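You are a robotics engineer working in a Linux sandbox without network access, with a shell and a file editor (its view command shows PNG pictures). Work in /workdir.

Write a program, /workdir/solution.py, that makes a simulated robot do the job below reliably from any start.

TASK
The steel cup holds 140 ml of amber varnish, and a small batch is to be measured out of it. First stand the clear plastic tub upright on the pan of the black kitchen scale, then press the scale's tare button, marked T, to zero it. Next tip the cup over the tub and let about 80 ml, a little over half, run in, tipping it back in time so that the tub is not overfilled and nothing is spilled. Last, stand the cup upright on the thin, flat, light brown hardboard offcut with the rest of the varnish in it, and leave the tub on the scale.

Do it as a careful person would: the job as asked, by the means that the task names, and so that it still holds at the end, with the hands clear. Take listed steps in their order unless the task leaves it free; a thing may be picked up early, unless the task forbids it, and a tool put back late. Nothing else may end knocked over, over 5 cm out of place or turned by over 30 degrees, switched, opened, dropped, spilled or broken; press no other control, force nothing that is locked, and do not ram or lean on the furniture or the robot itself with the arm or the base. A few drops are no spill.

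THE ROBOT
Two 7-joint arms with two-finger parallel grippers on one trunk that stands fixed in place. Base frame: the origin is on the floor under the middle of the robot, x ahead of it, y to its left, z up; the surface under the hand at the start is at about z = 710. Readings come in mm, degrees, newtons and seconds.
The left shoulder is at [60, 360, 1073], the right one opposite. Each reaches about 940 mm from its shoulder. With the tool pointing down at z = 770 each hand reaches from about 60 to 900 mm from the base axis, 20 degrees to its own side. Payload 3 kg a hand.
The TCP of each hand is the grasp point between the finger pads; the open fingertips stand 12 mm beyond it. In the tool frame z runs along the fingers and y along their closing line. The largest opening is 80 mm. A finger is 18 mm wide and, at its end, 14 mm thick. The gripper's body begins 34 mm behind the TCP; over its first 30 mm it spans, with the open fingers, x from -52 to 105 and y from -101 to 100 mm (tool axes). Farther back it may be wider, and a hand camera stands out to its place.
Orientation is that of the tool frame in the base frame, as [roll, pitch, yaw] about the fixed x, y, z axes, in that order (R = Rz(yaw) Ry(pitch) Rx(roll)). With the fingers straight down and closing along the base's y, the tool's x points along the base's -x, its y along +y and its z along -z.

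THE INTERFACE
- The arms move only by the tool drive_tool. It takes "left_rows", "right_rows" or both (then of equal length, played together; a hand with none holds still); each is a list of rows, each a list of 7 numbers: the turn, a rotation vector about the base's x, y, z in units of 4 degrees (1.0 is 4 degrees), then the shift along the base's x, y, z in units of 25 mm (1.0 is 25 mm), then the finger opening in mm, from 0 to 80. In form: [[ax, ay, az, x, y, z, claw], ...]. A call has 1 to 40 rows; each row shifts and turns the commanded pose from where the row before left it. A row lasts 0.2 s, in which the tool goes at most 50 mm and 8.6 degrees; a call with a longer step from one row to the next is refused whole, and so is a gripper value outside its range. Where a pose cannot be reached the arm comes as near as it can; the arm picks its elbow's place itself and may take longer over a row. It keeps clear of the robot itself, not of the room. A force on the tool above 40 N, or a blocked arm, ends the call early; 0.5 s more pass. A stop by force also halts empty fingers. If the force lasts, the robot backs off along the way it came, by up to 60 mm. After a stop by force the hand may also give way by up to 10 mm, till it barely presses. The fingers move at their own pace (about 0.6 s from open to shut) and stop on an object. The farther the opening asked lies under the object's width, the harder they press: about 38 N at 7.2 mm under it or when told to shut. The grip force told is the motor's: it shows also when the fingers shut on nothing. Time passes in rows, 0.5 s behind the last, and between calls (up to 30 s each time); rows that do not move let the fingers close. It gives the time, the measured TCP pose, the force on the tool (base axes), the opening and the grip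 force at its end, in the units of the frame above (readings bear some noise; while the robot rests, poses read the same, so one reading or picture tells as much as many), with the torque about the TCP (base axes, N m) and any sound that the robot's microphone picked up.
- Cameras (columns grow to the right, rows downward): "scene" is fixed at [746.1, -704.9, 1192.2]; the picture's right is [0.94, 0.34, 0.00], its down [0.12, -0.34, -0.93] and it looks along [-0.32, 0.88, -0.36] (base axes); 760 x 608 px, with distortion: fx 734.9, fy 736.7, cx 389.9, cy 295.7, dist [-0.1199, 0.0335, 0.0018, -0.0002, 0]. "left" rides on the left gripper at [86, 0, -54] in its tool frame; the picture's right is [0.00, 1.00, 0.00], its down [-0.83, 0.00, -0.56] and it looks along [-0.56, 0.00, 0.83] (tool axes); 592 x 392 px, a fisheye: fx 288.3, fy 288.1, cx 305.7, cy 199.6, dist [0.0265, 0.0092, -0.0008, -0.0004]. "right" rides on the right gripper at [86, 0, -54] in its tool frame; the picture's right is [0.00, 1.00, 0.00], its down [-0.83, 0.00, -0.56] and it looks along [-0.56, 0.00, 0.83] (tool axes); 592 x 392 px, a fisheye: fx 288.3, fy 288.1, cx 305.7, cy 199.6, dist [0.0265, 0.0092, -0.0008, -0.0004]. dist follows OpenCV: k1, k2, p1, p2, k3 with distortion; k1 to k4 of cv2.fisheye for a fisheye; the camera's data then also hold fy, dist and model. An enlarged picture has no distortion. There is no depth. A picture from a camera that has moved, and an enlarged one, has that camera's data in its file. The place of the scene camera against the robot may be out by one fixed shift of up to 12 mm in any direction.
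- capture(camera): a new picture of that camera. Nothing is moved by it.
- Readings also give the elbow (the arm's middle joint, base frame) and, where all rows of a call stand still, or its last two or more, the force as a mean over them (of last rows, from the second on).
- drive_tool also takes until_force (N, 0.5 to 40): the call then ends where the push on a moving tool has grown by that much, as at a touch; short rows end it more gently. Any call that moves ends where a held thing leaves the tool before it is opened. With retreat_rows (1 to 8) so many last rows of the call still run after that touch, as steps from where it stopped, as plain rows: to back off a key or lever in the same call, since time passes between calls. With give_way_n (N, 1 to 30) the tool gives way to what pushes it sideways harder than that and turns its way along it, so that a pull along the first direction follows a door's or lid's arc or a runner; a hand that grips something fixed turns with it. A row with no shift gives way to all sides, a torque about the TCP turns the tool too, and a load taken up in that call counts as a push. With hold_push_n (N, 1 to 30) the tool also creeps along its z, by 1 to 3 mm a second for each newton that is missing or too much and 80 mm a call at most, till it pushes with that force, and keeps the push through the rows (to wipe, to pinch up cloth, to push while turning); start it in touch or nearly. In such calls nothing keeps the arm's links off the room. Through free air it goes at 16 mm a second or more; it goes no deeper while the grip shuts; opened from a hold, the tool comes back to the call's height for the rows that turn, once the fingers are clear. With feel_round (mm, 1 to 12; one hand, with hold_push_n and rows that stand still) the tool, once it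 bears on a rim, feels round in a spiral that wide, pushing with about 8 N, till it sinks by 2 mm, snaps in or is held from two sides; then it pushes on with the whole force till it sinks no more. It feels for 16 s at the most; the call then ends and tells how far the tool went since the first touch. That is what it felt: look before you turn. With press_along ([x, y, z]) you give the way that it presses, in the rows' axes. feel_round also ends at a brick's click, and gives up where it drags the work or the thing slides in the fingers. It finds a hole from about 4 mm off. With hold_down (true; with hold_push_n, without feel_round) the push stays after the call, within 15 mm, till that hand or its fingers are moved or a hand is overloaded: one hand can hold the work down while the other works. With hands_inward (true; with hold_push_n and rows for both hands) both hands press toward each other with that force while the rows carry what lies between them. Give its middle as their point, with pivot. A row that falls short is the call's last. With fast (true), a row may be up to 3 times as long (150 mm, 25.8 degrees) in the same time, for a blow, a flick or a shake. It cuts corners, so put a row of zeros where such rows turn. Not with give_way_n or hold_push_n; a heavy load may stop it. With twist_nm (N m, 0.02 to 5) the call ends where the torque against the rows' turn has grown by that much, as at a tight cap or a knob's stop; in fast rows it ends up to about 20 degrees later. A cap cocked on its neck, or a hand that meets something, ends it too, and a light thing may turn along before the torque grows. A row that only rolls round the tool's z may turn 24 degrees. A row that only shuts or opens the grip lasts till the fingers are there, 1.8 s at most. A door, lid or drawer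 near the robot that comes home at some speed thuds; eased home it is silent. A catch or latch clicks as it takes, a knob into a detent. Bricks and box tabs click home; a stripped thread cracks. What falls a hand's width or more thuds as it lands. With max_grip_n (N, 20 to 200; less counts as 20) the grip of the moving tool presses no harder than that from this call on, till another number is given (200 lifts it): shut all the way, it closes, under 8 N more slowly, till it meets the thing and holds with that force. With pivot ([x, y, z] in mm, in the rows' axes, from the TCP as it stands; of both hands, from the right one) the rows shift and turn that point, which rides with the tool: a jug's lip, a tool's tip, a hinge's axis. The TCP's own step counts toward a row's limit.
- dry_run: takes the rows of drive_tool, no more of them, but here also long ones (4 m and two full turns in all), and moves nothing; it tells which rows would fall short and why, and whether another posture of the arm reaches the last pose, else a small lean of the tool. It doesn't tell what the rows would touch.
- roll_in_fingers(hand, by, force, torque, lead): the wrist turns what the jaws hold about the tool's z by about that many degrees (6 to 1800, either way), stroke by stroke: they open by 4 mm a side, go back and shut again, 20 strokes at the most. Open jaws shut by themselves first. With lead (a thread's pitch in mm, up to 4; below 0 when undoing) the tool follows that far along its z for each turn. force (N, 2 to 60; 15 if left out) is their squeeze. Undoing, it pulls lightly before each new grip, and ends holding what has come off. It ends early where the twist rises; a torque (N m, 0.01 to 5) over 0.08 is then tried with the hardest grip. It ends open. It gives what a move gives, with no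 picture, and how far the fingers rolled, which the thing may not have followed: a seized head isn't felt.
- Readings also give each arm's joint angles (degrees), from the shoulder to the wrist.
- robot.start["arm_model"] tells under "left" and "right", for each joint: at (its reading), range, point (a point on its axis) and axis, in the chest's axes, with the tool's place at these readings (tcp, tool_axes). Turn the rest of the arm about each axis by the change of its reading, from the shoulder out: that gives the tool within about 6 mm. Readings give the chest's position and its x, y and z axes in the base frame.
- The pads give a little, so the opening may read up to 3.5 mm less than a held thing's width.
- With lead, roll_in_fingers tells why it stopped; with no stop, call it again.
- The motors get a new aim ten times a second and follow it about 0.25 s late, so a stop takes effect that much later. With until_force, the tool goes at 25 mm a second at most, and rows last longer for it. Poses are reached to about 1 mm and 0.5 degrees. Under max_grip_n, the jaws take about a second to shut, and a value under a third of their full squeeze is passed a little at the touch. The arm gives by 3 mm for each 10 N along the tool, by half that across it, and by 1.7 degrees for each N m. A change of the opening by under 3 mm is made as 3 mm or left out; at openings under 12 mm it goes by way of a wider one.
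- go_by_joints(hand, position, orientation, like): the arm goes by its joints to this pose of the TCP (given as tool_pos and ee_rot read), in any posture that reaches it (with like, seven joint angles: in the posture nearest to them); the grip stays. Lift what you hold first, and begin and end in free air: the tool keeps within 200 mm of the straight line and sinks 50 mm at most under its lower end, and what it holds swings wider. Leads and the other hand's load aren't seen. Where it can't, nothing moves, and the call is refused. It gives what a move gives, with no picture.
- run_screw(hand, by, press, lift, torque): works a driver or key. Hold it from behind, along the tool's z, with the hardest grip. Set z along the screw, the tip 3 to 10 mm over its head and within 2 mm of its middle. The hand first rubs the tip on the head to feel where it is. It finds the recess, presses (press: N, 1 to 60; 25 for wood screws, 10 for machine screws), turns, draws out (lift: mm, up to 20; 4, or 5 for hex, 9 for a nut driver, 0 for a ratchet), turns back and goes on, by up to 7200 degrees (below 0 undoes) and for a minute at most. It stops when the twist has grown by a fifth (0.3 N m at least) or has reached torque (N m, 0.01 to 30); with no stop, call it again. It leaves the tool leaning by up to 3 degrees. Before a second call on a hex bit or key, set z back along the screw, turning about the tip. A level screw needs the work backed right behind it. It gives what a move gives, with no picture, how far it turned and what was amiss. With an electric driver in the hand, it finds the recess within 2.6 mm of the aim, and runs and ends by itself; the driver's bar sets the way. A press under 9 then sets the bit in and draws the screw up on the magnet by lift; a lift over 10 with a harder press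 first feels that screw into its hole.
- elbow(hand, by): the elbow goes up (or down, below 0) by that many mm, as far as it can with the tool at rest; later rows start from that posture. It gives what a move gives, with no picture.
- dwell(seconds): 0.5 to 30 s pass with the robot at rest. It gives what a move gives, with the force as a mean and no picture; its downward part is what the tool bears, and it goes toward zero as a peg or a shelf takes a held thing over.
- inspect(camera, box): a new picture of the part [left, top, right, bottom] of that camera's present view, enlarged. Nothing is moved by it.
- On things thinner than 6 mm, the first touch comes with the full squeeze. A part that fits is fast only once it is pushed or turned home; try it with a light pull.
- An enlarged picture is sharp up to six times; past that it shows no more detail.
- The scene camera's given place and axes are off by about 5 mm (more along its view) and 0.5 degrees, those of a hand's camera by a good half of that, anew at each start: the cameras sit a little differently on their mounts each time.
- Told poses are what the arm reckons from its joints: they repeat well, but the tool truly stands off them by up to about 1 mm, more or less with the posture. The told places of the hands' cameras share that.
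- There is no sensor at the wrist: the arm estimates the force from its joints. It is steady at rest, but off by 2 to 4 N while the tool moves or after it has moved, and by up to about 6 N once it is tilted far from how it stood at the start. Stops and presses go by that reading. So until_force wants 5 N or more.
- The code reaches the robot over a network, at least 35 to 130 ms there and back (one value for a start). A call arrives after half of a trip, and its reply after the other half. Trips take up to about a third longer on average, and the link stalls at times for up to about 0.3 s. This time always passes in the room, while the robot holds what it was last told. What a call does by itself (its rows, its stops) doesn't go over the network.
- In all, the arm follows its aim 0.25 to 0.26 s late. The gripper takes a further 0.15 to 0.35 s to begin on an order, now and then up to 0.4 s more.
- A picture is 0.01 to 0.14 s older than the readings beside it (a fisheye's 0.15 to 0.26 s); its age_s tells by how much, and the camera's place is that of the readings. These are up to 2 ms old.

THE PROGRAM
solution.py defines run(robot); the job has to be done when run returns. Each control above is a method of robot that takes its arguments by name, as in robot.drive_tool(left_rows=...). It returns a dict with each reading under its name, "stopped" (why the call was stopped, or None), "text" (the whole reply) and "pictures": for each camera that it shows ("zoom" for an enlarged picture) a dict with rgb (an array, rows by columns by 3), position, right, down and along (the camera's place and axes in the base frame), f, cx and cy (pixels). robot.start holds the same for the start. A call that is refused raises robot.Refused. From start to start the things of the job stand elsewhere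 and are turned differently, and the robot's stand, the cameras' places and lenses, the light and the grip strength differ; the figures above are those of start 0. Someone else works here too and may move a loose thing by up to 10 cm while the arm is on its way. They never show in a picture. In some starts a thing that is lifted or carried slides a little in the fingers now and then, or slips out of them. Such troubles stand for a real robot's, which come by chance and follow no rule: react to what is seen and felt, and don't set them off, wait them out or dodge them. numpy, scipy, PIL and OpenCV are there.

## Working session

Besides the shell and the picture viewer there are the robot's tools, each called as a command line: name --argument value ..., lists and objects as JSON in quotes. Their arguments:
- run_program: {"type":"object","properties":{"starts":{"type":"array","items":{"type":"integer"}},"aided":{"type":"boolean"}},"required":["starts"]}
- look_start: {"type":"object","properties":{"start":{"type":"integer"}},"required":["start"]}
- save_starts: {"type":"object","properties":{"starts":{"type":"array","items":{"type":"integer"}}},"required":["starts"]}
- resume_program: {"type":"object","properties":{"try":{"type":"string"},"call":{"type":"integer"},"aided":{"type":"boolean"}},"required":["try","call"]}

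Start 0 reads:
clock: 0.0
left_tool_pos: [505.6, 209.3, 1060.9]
left_ee_rot: [180.0, 0.0, 179.9]
left_contact_force: [0.0, 0.0, 0.0]
left_torque: [0.0, 0.0, 0.0]
left_width: 80.1
left_grasp_force: 0.0
left_joint angles: [12.8, -12.5, 5.6, 134.1, 1.5, 58.4, 17.5]
left_elbow: [70.2, 349.0, 1399.1]
right_tool_pos: [471.2, -225.6, 988.1]
right_ee_rot: [-180.0, 0.0, -180.0]
right_contact_force: [0.0, 0.0, 0.0]
right_torque: [0.0, 0.0, 0.0]
right_width: 80.1
right_grasp_force: 0.2
right_joint angles: [9.5, -13.1, 8.7, 146.5, 2.7, 46.6, 16.0]
right_elbow: [65.9, -346.1, 1398.9]
chest position: [-0.1, -0.1, 1073.3]
chest axes: [[1.0, 0.0, 0.0], [0.0, 1.0, 0.0], [0.0, 0.0, 1.0]]
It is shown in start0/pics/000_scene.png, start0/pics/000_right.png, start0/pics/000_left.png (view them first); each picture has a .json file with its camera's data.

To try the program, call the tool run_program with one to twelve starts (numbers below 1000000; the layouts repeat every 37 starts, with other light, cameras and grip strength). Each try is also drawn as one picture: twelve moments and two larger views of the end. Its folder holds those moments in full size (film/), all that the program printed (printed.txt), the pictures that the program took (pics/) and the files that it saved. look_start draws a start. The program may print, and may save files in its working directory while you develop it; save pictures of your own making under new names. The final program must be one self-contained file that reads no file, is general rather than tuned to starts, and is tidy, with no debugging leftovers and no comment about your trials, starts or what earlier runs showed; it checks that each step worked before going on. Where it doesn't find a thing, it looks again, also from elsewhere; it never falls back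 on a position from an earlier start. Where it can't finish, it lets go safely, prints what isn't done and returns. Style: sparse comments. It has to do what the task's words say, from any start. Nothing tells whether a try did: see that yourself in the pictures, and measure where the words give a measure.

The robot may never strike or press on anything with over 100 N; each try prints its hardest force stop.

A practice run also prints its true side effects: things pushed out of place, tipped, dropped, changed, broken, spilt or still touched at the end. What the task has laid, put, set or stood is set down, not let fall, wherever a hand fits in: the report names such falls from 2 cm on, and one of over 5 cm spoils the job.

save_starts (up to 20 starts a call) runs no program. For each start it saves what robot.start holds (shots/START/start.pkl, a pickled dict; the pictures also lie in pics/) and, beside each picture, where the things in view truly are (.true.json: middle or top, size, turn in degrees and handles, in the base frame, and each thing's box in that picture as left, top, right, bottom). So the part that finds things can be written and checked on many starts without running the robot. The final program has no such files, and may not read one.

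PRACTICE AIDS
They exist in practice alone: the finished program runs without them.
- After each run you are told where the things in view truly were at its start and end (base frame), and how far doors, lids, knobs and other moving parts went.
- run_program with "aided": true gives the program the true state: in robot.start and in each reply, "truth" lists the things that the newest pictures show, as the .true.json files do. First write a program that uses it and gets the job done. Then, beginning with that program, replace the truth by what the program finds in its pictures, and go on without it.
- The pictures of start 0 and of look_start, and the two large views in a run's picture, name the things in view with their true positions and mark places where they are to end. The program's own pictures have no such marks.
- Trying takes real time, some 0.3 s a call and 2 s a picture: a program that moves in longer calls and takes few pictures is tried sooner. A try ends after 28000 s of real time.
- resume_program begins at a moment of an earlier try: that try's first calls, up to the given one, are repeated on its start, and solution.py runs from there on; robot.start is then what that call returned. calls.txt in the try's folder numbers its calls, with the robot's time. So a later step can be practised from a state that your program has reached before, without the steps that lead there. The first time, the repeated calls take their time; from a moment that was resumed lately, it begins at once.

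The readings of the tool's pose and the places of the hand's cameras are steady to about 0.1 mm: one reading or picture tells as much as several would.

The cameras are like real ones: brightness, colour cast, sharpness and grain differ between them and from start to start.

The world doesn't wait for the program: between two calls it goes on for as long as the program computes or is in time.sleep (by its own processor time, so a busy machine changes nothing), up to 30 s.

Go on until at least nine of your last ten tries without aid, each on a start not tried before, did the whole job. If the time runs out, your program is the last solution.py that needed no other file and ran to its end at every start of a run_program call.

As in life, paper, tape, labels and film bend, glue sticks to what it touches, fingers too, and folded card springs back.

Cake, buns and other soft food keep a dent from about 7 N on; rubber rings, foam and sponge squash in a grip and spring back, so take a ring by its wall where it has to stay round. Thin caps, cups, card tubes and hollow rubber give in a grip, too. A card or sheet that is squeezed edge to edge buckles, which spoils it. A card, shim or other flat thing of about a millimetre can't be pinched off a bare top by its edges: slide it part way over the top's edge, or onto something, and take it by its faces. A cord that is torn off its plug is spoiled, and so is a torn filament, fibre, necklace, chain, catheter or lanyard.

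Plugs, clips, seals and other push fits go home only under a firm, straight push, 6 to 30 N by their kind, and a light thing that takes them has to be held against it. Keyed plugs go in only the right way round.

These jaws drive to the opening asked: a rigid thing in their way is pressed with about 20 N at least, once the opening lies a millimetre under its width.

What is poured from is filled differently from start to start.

```bash
cd /workdir; ls -laR . | head -50; cat start0/pics/*.json; nproc; free -g; python3 -c "import cv2, scipy, numpy; print(cv2.__version__, scipy.__version__, numpy.__version__)"; pip list 2>/dev/null
```

```text
.:
total 16
drwxr-xr-x  4 agent agent 4096 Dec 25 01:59 .
drwxr-xr-x 22 root  root  4096 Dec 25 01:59 ..
drwxr-xr-x  2 agent agent 4096 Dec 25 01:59 pics
drwxr-xr-x  3 agent agent 4096 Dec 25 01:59 start0

./pics:
total 8
drwxr-xr-x 2 agent agent 4096 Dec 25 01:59 .
drwxr-xr-x 4 agent agent 4096 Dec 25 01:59 ..

./start0:
total 12
drwxr-xr-x 3 agent agent 4096 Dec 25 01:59 .
drwxr-xr-x 4 agent agent 4096 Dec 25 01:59 ..
drwxr-xr-x 2 agent agent 4096 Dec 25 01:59 pics

./start0/pics:
total 1276
drwxr-xr-x 2 agent agent   4096 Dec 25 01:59 .
drwxr-xr-x 3 agent agent   4096 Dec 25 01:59 ..
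-rw-r--r-- 1 agent agent    269 Jan  1  1970 000_left.json
-rw-r--r-- 1 agent agent 324212 Jan  1  1970 000_left.png
-rw-r--r-- 1 agent agent    272 Jan  1  1970 000_right.json
-rw-r--r-- 1 agent agent 306770 Jan  1  1970 000_right.png
-rw-r--r-- 1 agent agent    271 Jan  1  1970 000_scene.json
-rw-r--r-- 1 agent agent 650859 Jan  1  1970 000_scene.png
{"position": [419.3, 210.0, 1115.3], "right": [0.0013, 1.0, 0.0001], "down": [0.8278, -0.0012, 0.561], "along": [0.561, -0.0006, -0.8279], "f": 288.3, "cx": 305.7, "cy": 199.6, "fy": 288.1, "dist": [0.0265, 0.0092, -0.0008, -0.0004], "model": "fisheye", "age_s": 0.248}{"position": [385.8, -224.5, 1042.3], "right": [-0.0003, 1.0, 0.0007], "down": [0.8277, -0.0001, 0.5612], "along": [0.5612, 0.0008, -0.8277], "f": 288.3, "cx": 305.7, "cy": 199.6, "fy": 288.1, "dist": [0.0265, 0.0092, -0.0008, -0.0004], "model": "fisheye", "age_s": 0.215}{"position": [746.1, -704.9, 1192.2], "right": [0.94, 0.3412, 0.0], "down": [0.1246, -0.3431, -0.931], "along": [-0.3177, 0.8751, -0.365], "f": 734.9, "cx": 389.9, "cy": 295.7, "fy": 736.7, "dist": [-0.1199, 0.0335, 0.0018, -0.0002, 0], "model": "radial", "age_s": 0.082}2
               total        used        free      shared  buff/cache   available
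Mem:               3           0           3           0           0           3
Swap:              0           0           0
4.12.0 1.16.1 2.3.5
```

View /workdir/start0/pics/000_scene.png

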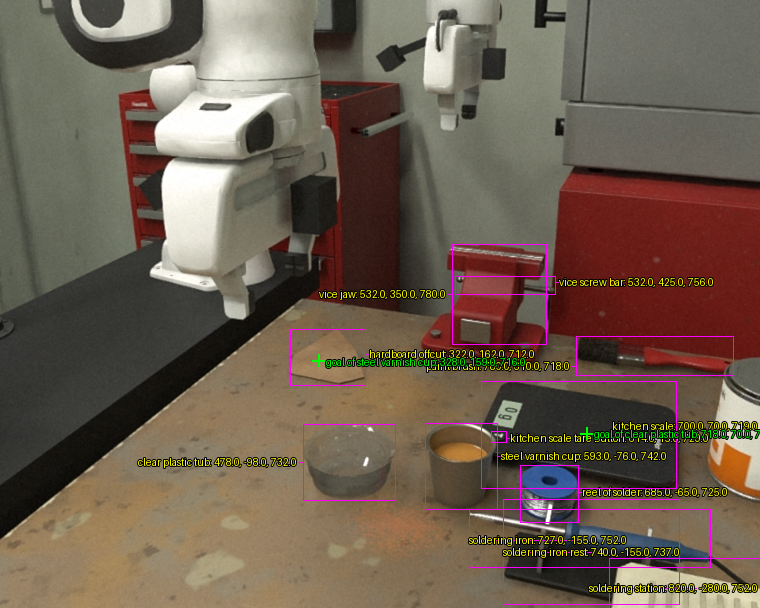

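View /workdir/start0/pics/000_right.png

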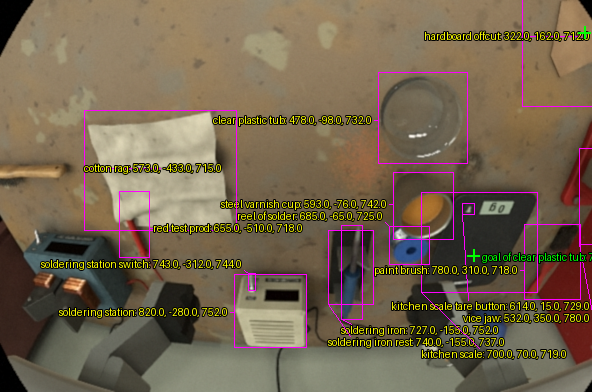

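View /workdir/start0/pics/000_left.png

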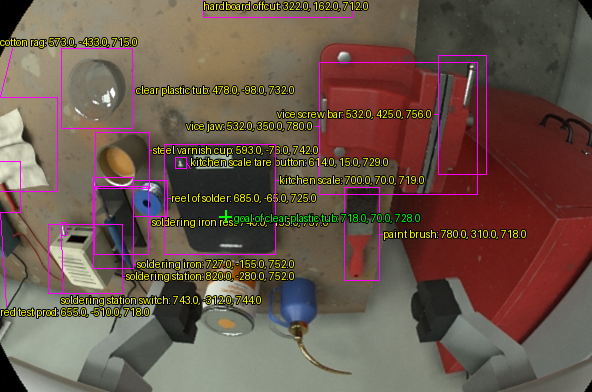

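save_starts --starts '[0,1,2,3,4,5,6,7,8,9,10,11,12,13,14,15,16,17,18,19]'

```text
shots/0: start.pkl, pics/000_scene.true.json, pics/000_right.true.json, pics/000_left.true.json
shots/1: start.pkl, pics/000_scene.true.json, pics/000_right.true.json, pics/000_left.true.json
shots/2: start.pkl, pics/000_scene.true.json, pics/000_right.true.json, pics/000_left.true.json
shots/3: start.pkl, pics/000_scene.true.json, pics/000_right.true.json, pics/000_left.true.json
shots/4: start.pkl, pics/000_scene.true.json, pics/000_right.true.json, pics/000_left.true.json
shots/5: start.pkl, pics/000_scene.true.json, pics/000_right.true.json, pics/000_left.true.json
shots/6: start.pkl, pics/000_scene.true.json, pics/000_right.true.json, pics/000_left.true.json
shots/7: start.pkl, pics/000_scene.true.json, pics/000_right.true.json, pics/000_left.true.json
shots/8: start.pkl, pics/000_scene.true.json, pics/000_right.true.json, pics/000_left.true.json
shots/9: start.pkl, pics/000_scene.true.json, pics/000_right.true.json, pics/000_left.true.json
shots/10: start.pkl, pics/000_scene.true.json, pics/000_right.true.json, pics/000_left.true.json
shots/11: start.pkl, pics/000_scene.true.json, pics/000_right.true.json, pics/000_left.true.json
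shots/12: start.pkl, pics/000_scene.true.json, pics/000_right.true.json, pics/000_left.true.json
shots/13: start.pkl, pics/000_scene.true.json, pics/000_right.true.json, pics/000_left.true.json
shots/14: start.pkl, pics/000_scene.true.json, pics/000_right.true.json, pics/000_left.true.json
shots/15: start.pkl, pics/000_scene.true.json, pics/000_right.true.json, pics/000_left.true.json
shots/16: start.pkl, pics/000_scene.true.json, pics/000_right.true.json, pics/000_left.true.json
shots/17: start.pkl, pics/000_scene.true.json, pics/000_right.true.json, pics/000_left.true.json
shots/18: start.pkl, pics/000_scene.true.json, pics/000_right.true.json, pics/000_left.true.json
shots/19: start.pkl, pics/000_scene.true.json, pics/000_right.true.json, pics/000_left.true.json
```

save_starts --starts '[20,21,22,23,24,25,26,27,28,29,30,31,32,33,34,35,36,37,38,39]'

```text
shots/20: start.pkl, pics/000_scene.true.json, pics/000_right.true.json, pics/000_left.true.json
shots/21: start.pkl, pics/000_scene.true.json, pics/000_right.true.json, pics/000_left.true.json
shots/22: start.pkl, pics/000_scene.true.json, pics/000_right.true.json, pics/000_left.true.json
shots/23: start.pkl, pics/000_scene.true.json, pics/000_right.true.json, pics/000_left.true.json
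shots/24: start.pkl, pics/000_scene.true.json, pics/000_right.true.json, pics/000_left.true.json
shots/25: start.pkl, pics/000_scene.true.json, pics/000_right.true.json, pics/000_left.true.json
shots/26: start.pkl, pics/000_scene.true.json, pics/000_right.true.json, pics/000_left.true.json
shots/27: start.pkl, pics/000_scene.true.json, pics/000_right.true.json, pics/000_left.true.json
shots/28: start.pkl, pics/000_scene.true.json, pics/000_right.true.json, pics/000_left.true.json
shots/29: start.pkl, pics/000_scene.true.json, pics/000_right.true.json, pics/000_left.true.json
shots/30: start.pkl, pics/000_scene.true.json, pics/000_right.true.json, pics/000_left.true.json
shots/31: start.pkl, pics/000_scene.true.json, pics/000_right.true.json, pics/000_left.true.json
shots/32: start.pkl, pics/000_scene.true.json, pics/000_right.true.json, pics/000_left.true.json
shots/33: start.pkl, pics/000_scene.true.json, pics/000_right.true.json, pics/000_left.true.json
shots/34: start.pkl, pics/000_scene.true.json, pics/000_right.true.json, pics/000_left.true.json
shots/35: start.pkl, pics/000_scene.true.json, pics/000_right.true.json, pics/000_left.true.json
shots/36: start.pkl, pics/000_scene.true.json, pics/000_right.true.json, pics/000_left.true.json
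shots/37: start.pkl, pics/000_scene.true.json, pics/000_right.true.json, pics/000_left.true.json
shots/38: start.pkl, pics/000_scene.true.json, pics/000_right.true.json, pics/000_left.true.json
shots/39: start.pkl, pics/000_scene.true.json, pics/000_right.true.json, pics/000_left.true.json
```

```bash
cd /workdir; ls shots/0 shots/0/pics; cat shots/0/pics/000_scene.true.json; echo; python3 -c "
import pickle
s=pickle.load(open('shots/0/start.pkl','rb'))
for k,v in s.items():
    if k=='pictures':
        for c,p in v.items(): print(c,{kk:(vv if kk!='rgb' else vv.shape) for kk,vv in p.items()})
    else: print(k,':',v)
"
```

```text
shots/0:
pics
start.pkl

shots/0/pics:
000_left.json
000_left.png
000_left.true.json
000_right.json
000_right.png
000_right.true.json
000_scene.json
000_scene.png
000_scene.true.json
{"time_s": 0.0, "things": [{"name": "clear plastic tub", "centre": [478.0, -98.0, 732.0], "size": [98.0, 96.0, 44.0], "yaw": 102.0, "tilt": 0, "foot_top_z": [710.0, 754.0], "box": [303, 424, 395, 500]}, {"name": "kitchen scale pan", "top": [718.0, 70.0, 728.0], "size": [146.0, 140.0], "yaw": -90.0}, {"name": "kitchen scale tare button", "centre": [614.0, 15.0, 729.0], "handles": [[614.0, 15.0, 731.0]], "moves": "slides", "axis": [0.0, 0.0, -1.0], "now": -0.0, "shut_open": [0.0, 2.0], "box": [491, 431, 506, 442]}, {"name": "steel varnish cup", "centre": [593.0, -76.0, 742.0], "size": [72.0, 70.0, 63.0], "yaw": 2.0, "tilt": 0, "foot_top_z": [710.0, 773.0], "box": [425, 423, 497, 509]}, {"name": "hardboard offcut", "centre": [322.0, 162.0, 712.0], "size": [108.0, 173.0, 3.0], "yaw": -140.0, "tilt": 0, "foot_top_z": [710.0, 713.0], "box": [290, 329, 365, 385]}, {"name": "vice jaw", "centre": [532.0, 350.0, 780.0], "moves": "slides", "axis": [0.0, 1.0, 0.0], "now": 0.0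, "shut_open": [0.0, 80.0], "box": [452, 244, 546, 344]}, {"name": "cotton rag", "centre": [573.0, -433.0, 715.0], "corners": [[482.0, -531.0, 713.0], [665.0, -529.0, 712.0], [658.0, -333.0, 711.0], [481.0, -339.0, 714.0]], "top_z": 733.0, "own_corners": [[658.0, -333.0, 711.0], [481.0, -339.0, 714.0], [482.0, -531.0, 713.0], [665.0, -529.0, 712.0]], "lies_open": 0.87}, {"name": "vice screw bar", "centre": [532.0, 425.0, 756.0], "handles": [[532.0, 427.0, 756.0]], "moves": "turns", "axis": [0.0, -1.0, 0.0], "pivot": [532.0, 409.0, 756.0], "now": 0.0, "shut_open": [0.0, 200.0], "box": [455, 276, 555, 294]}, {"name": "reel of solder", "centre": [685.0, -65.0, 725.0], "size": [58.0, 55.0, 30.0], "yaw": -180.0, "tilt": 0, "foot_top_z": [710.0, 740.0], "box": [520, 465, 578, 522]}, {"name": "soldering station switch", "centre": [743.0, -312.0, 744.0], "handles": [[739.0, -312.0, 742.0]], "moves": "turns", "axis": [0.0, 1.0, 0.0], "pivot": [758.0, -312.0, 750.0], "now": -22.0, "shut_open": [-22.0, 22.0]}, {"name": "soldering iron", "centre": [727.0, -155.0, 752.0], "size": [206.0, 24.0, 24.0], "yaw": 180.0, "tilt": 2, "foot_top_z": [737.0, 767.0], "box": [469, 509, 710, 567]}, {"name": "soldering iron rest", "centre": [740.0, -155.0, 737.0], "size": [150.0, 60.0, 55.0], "yaw": 180.0, "tilt": 0, "foot_top_z": [710.0, 765.0], "box": [503, 499, 679, 604]}, {"name": "kitchen scale", "centre": [700.0, 70.0, 719.0], "size": [170.0, 220.0, 18.0], "yaw": -90.0, "tilt": 0, "foot_top_z": [710.0, 728.0], "box": [481, 381, 676, 488]}, {"name": "soldering station", "centre": [820.0, -280.0, 752.0], "size": [120.0, 110.0, 85.0], "yaw": 180.0, "tilt": 0, "foot_top_z": [710.0, 795.0], "box": [609, 558, 783, 616]}, {"name": "red test prod", "centre": [655.0, -510.0, 718.0], "size": [130.0, 20.0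, 17.0], "yaw": 180.0, "tilt": 0, "foot_top_z": [710.0, 727.0]}, {"name": "paint brush", "centre": [780.0, 310.0, 718.0], "size": [220.0, 51.0, 17.0], "yaw": -177.0, "tilt": 0, "foot_top_z": [710.0, 727.0], "handles": [[844.0, 313.0, 718.0]], "box": [576, 336, 733, 375]}]}
stopped : None
text : clock: 0.0
left_tool_pos: [505.6, 209.3, 1060.9]
left_ee_rot: [180.0, 0.0, 179.9]
left_contact_force: [0.0, 0.0, 0.0]
left_torque: [0.0, 0.0, 0.0]
left_width: 80.1
left_grasp_force: 0.0
left_joint angles: [12.8, -12.5, 5.6, 134.1, 1.5, 58.4, 17.5]
left_elbow: [70.2, 349.0, 1399.1]
right_tool_pos: [471.2, -225.6, 988.1]
right_ee_rot: [-180.0, 0.0, -180.0]
right_contact_force: [0.0, 0.0, 0.0]
right_torque: [0.0, 0.0, 0.0]
right_width: 80.1
right_grasp_force: 0.2
right_joint angles: [9.5, -13.1, 8.7, 146.5, 2.7, 46.6, 16.0]
right_elbow: [65.9, -346.1, 1398.9]
chest position: [-0.1, -0.1, 1073.3]
chest axes: [[1.0, 0.0, 0.0], [0.0, 1.0, 0.0], [0.0, 0.0, 1.0]]
clock : 0.0
left_tool_pos : [505.6, 209.3, 1060.9]
left_ee_rot : [180.0, 0.0, 179.9]
left_contact_force : [0.0, 0.0, 0.0]
left_torque : [0.0, 0.0, 0.0]
left_width : 80.1
left_grasp_force : 0.0
left_joint angles : [12.8, -12.5, 5.6, 134.1, 1.5, 58.4, 17.5]
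left_elbow : [70.2, 349.0, 1399.1]
right_tool_pos : [471.2, -225.6, 988.1]
right_ee_rot : [-180.0, 0.0, -180.0]
right_contact_force : [0.0, 0.0, 0.0]
right_torque : [0.0, 0.0, 0.0]
right_width : 80.1
right_grasp_force : 0.2
right_joint angles : [9.5, -13.1, 8.7, 146.5, 2.7, 46.6, 16.0]
right_elbow : [65.9, -346.1, 1398.9]
chest position : [-0.1, -0.1, 1073.3]
chest axes : [[1.0, 0.0, 0.0], [0.0, 1.0, 0.0], [0.0, 0.0, 1.0]]
scene {'position': array([ 746.1, -704.9, 1192.2]), 'right': array([0.94  , 0.3412, 0.    ]), 'down': array([ 0.1246, -0.3431, -0.931 ]), 'along': array([-0.3177,  0.8751, -0.365 ]), 'f': 734.9, 'cx': 389.9, 'cy': 295.7, 'fy': 736.7, 'dist': array([-0.1199,  0.0335,  0.0018, -0.0002,  0.    ]), 'model': 'radial', 'age_s': 0.082, 'rgb': (608, 760, 3)}
right {'position': array([ 385.8, -224.5, 1042.3]), 'right': array([-3.e-04,  1.e+00,  7.e-04]), 'down': array([ 8.277e-01, -1.000e-04,  5.612e-01]), 'along': array([ 5.612e-01,  8.000e-04, -8.277e-01]), 'f': 288.3, 'cx': 305.7, 'cy': 199.6, 'fy': 288.1, 'dist': array([ 0.0265,  0.0092, -0.0008, -0.0004]), 'model': 'fisheye', 'age_s': 0.215, 'rgb': (392, 592, 3)}
left {'position': array([ 419.3,  210. , 1115.3]), 'right': array([1.3e-03, 1.0e+00, 1.0e-04]), 'down': array([ 0.8278, -0.0012,  0.561 ]), 'along': array([ 5.610e-01, -6.000e-04, -8.279e-01]), 'f': 288.3, 'cx': 305.7, 'cy': 199.6, 'fy': 288.1, 'dist': array([ 0.0265,  0.0092, -0.0008, -0.0004]), 'model': 'fisheye', 'age_s': 0.248, 'rgb': (392, 592, 3)}
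arm_model : {'left': {'at': [12.82, -12.49, 5.63, 134.1, 1.45, 58.38, 17.47], 'range': [[-164.0, 164.0], [-99.0, 99.0], [-164.0, 164.0], [6.0, 174.0], [-164.0, 164.0], [-33.0, 179.0], [-209.0, 119.0]], 'point': [[60.0, 360.0, 0.0], [60.0, 360.0, 0.0], [-6.6, 375.2, 308.5], [69.7, 349.5, 326.3], [422.0, 235.8, 194.9], [422.0, 235.8, 194.9], [505.8, 209.2, 87.8]], 'axis': [[0.0, 0.0, -1.0], [0.2219, 0.9751, 0.0], [0.2108, -0.048, -0.9763], [0.3142, 0.9491, 0.0212], [-0.8115, 0.2569, 0.5249], [0.3016, 0.9534, -0.0004], [0.0008, 0.0002, 1.0]], 'slides': [False, False, False, False, False, False, False], 'tcp': [505.7, 209.2, -12.2], 'tool_axes': [[-1.0, 0.0014, 0.0008], [0.0014, 1.0, -0.0002], [-0.0008, -0.0002, -1.0]]}, 'right': {'at': [9.48, -13.12, 8.67, 146.45, 2.72, 46.57, 16.03], 'range': [[-164.0, 164.0], [-99.0, 99.0], [-164.0, 164.0], [6.0, 174.0], [-164.0, 164.0], [-33.0, 179.0], [-209.0, 119.0]], 'point': [[60.0, -360.0, 0.0], [60.0, -360.0, 0.0], [-10.7, -371.8, 307.8], [65.6, -346.5, 326.3], [386.8, -249.9, 122.0], [386.8, -249.9, 122.0], [471.4, -225.5, 15.0]], 'axis': [[0.0, 0.0, 1.0], [-0.1647, 0.9863, 0.0], [-0.2239, -0.0374, 0.9739], [-0.3076, 0.9509, -0.0342], [0.6977, 0.201, -0.6877], [-0.2766, 0.961, 0.0002], [-0.0003, 0.0001, -1.0]], 'slides': [False, False, False, False, False, False, False], 'tcp': [471.3, -225.5, -85.0], 'tool_axes': [[-1.0, -0.0005, 0.0003], [-0.0005, 1.0, 0.0001], [-0.0003, 0.0001, -1.0]]}}
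```

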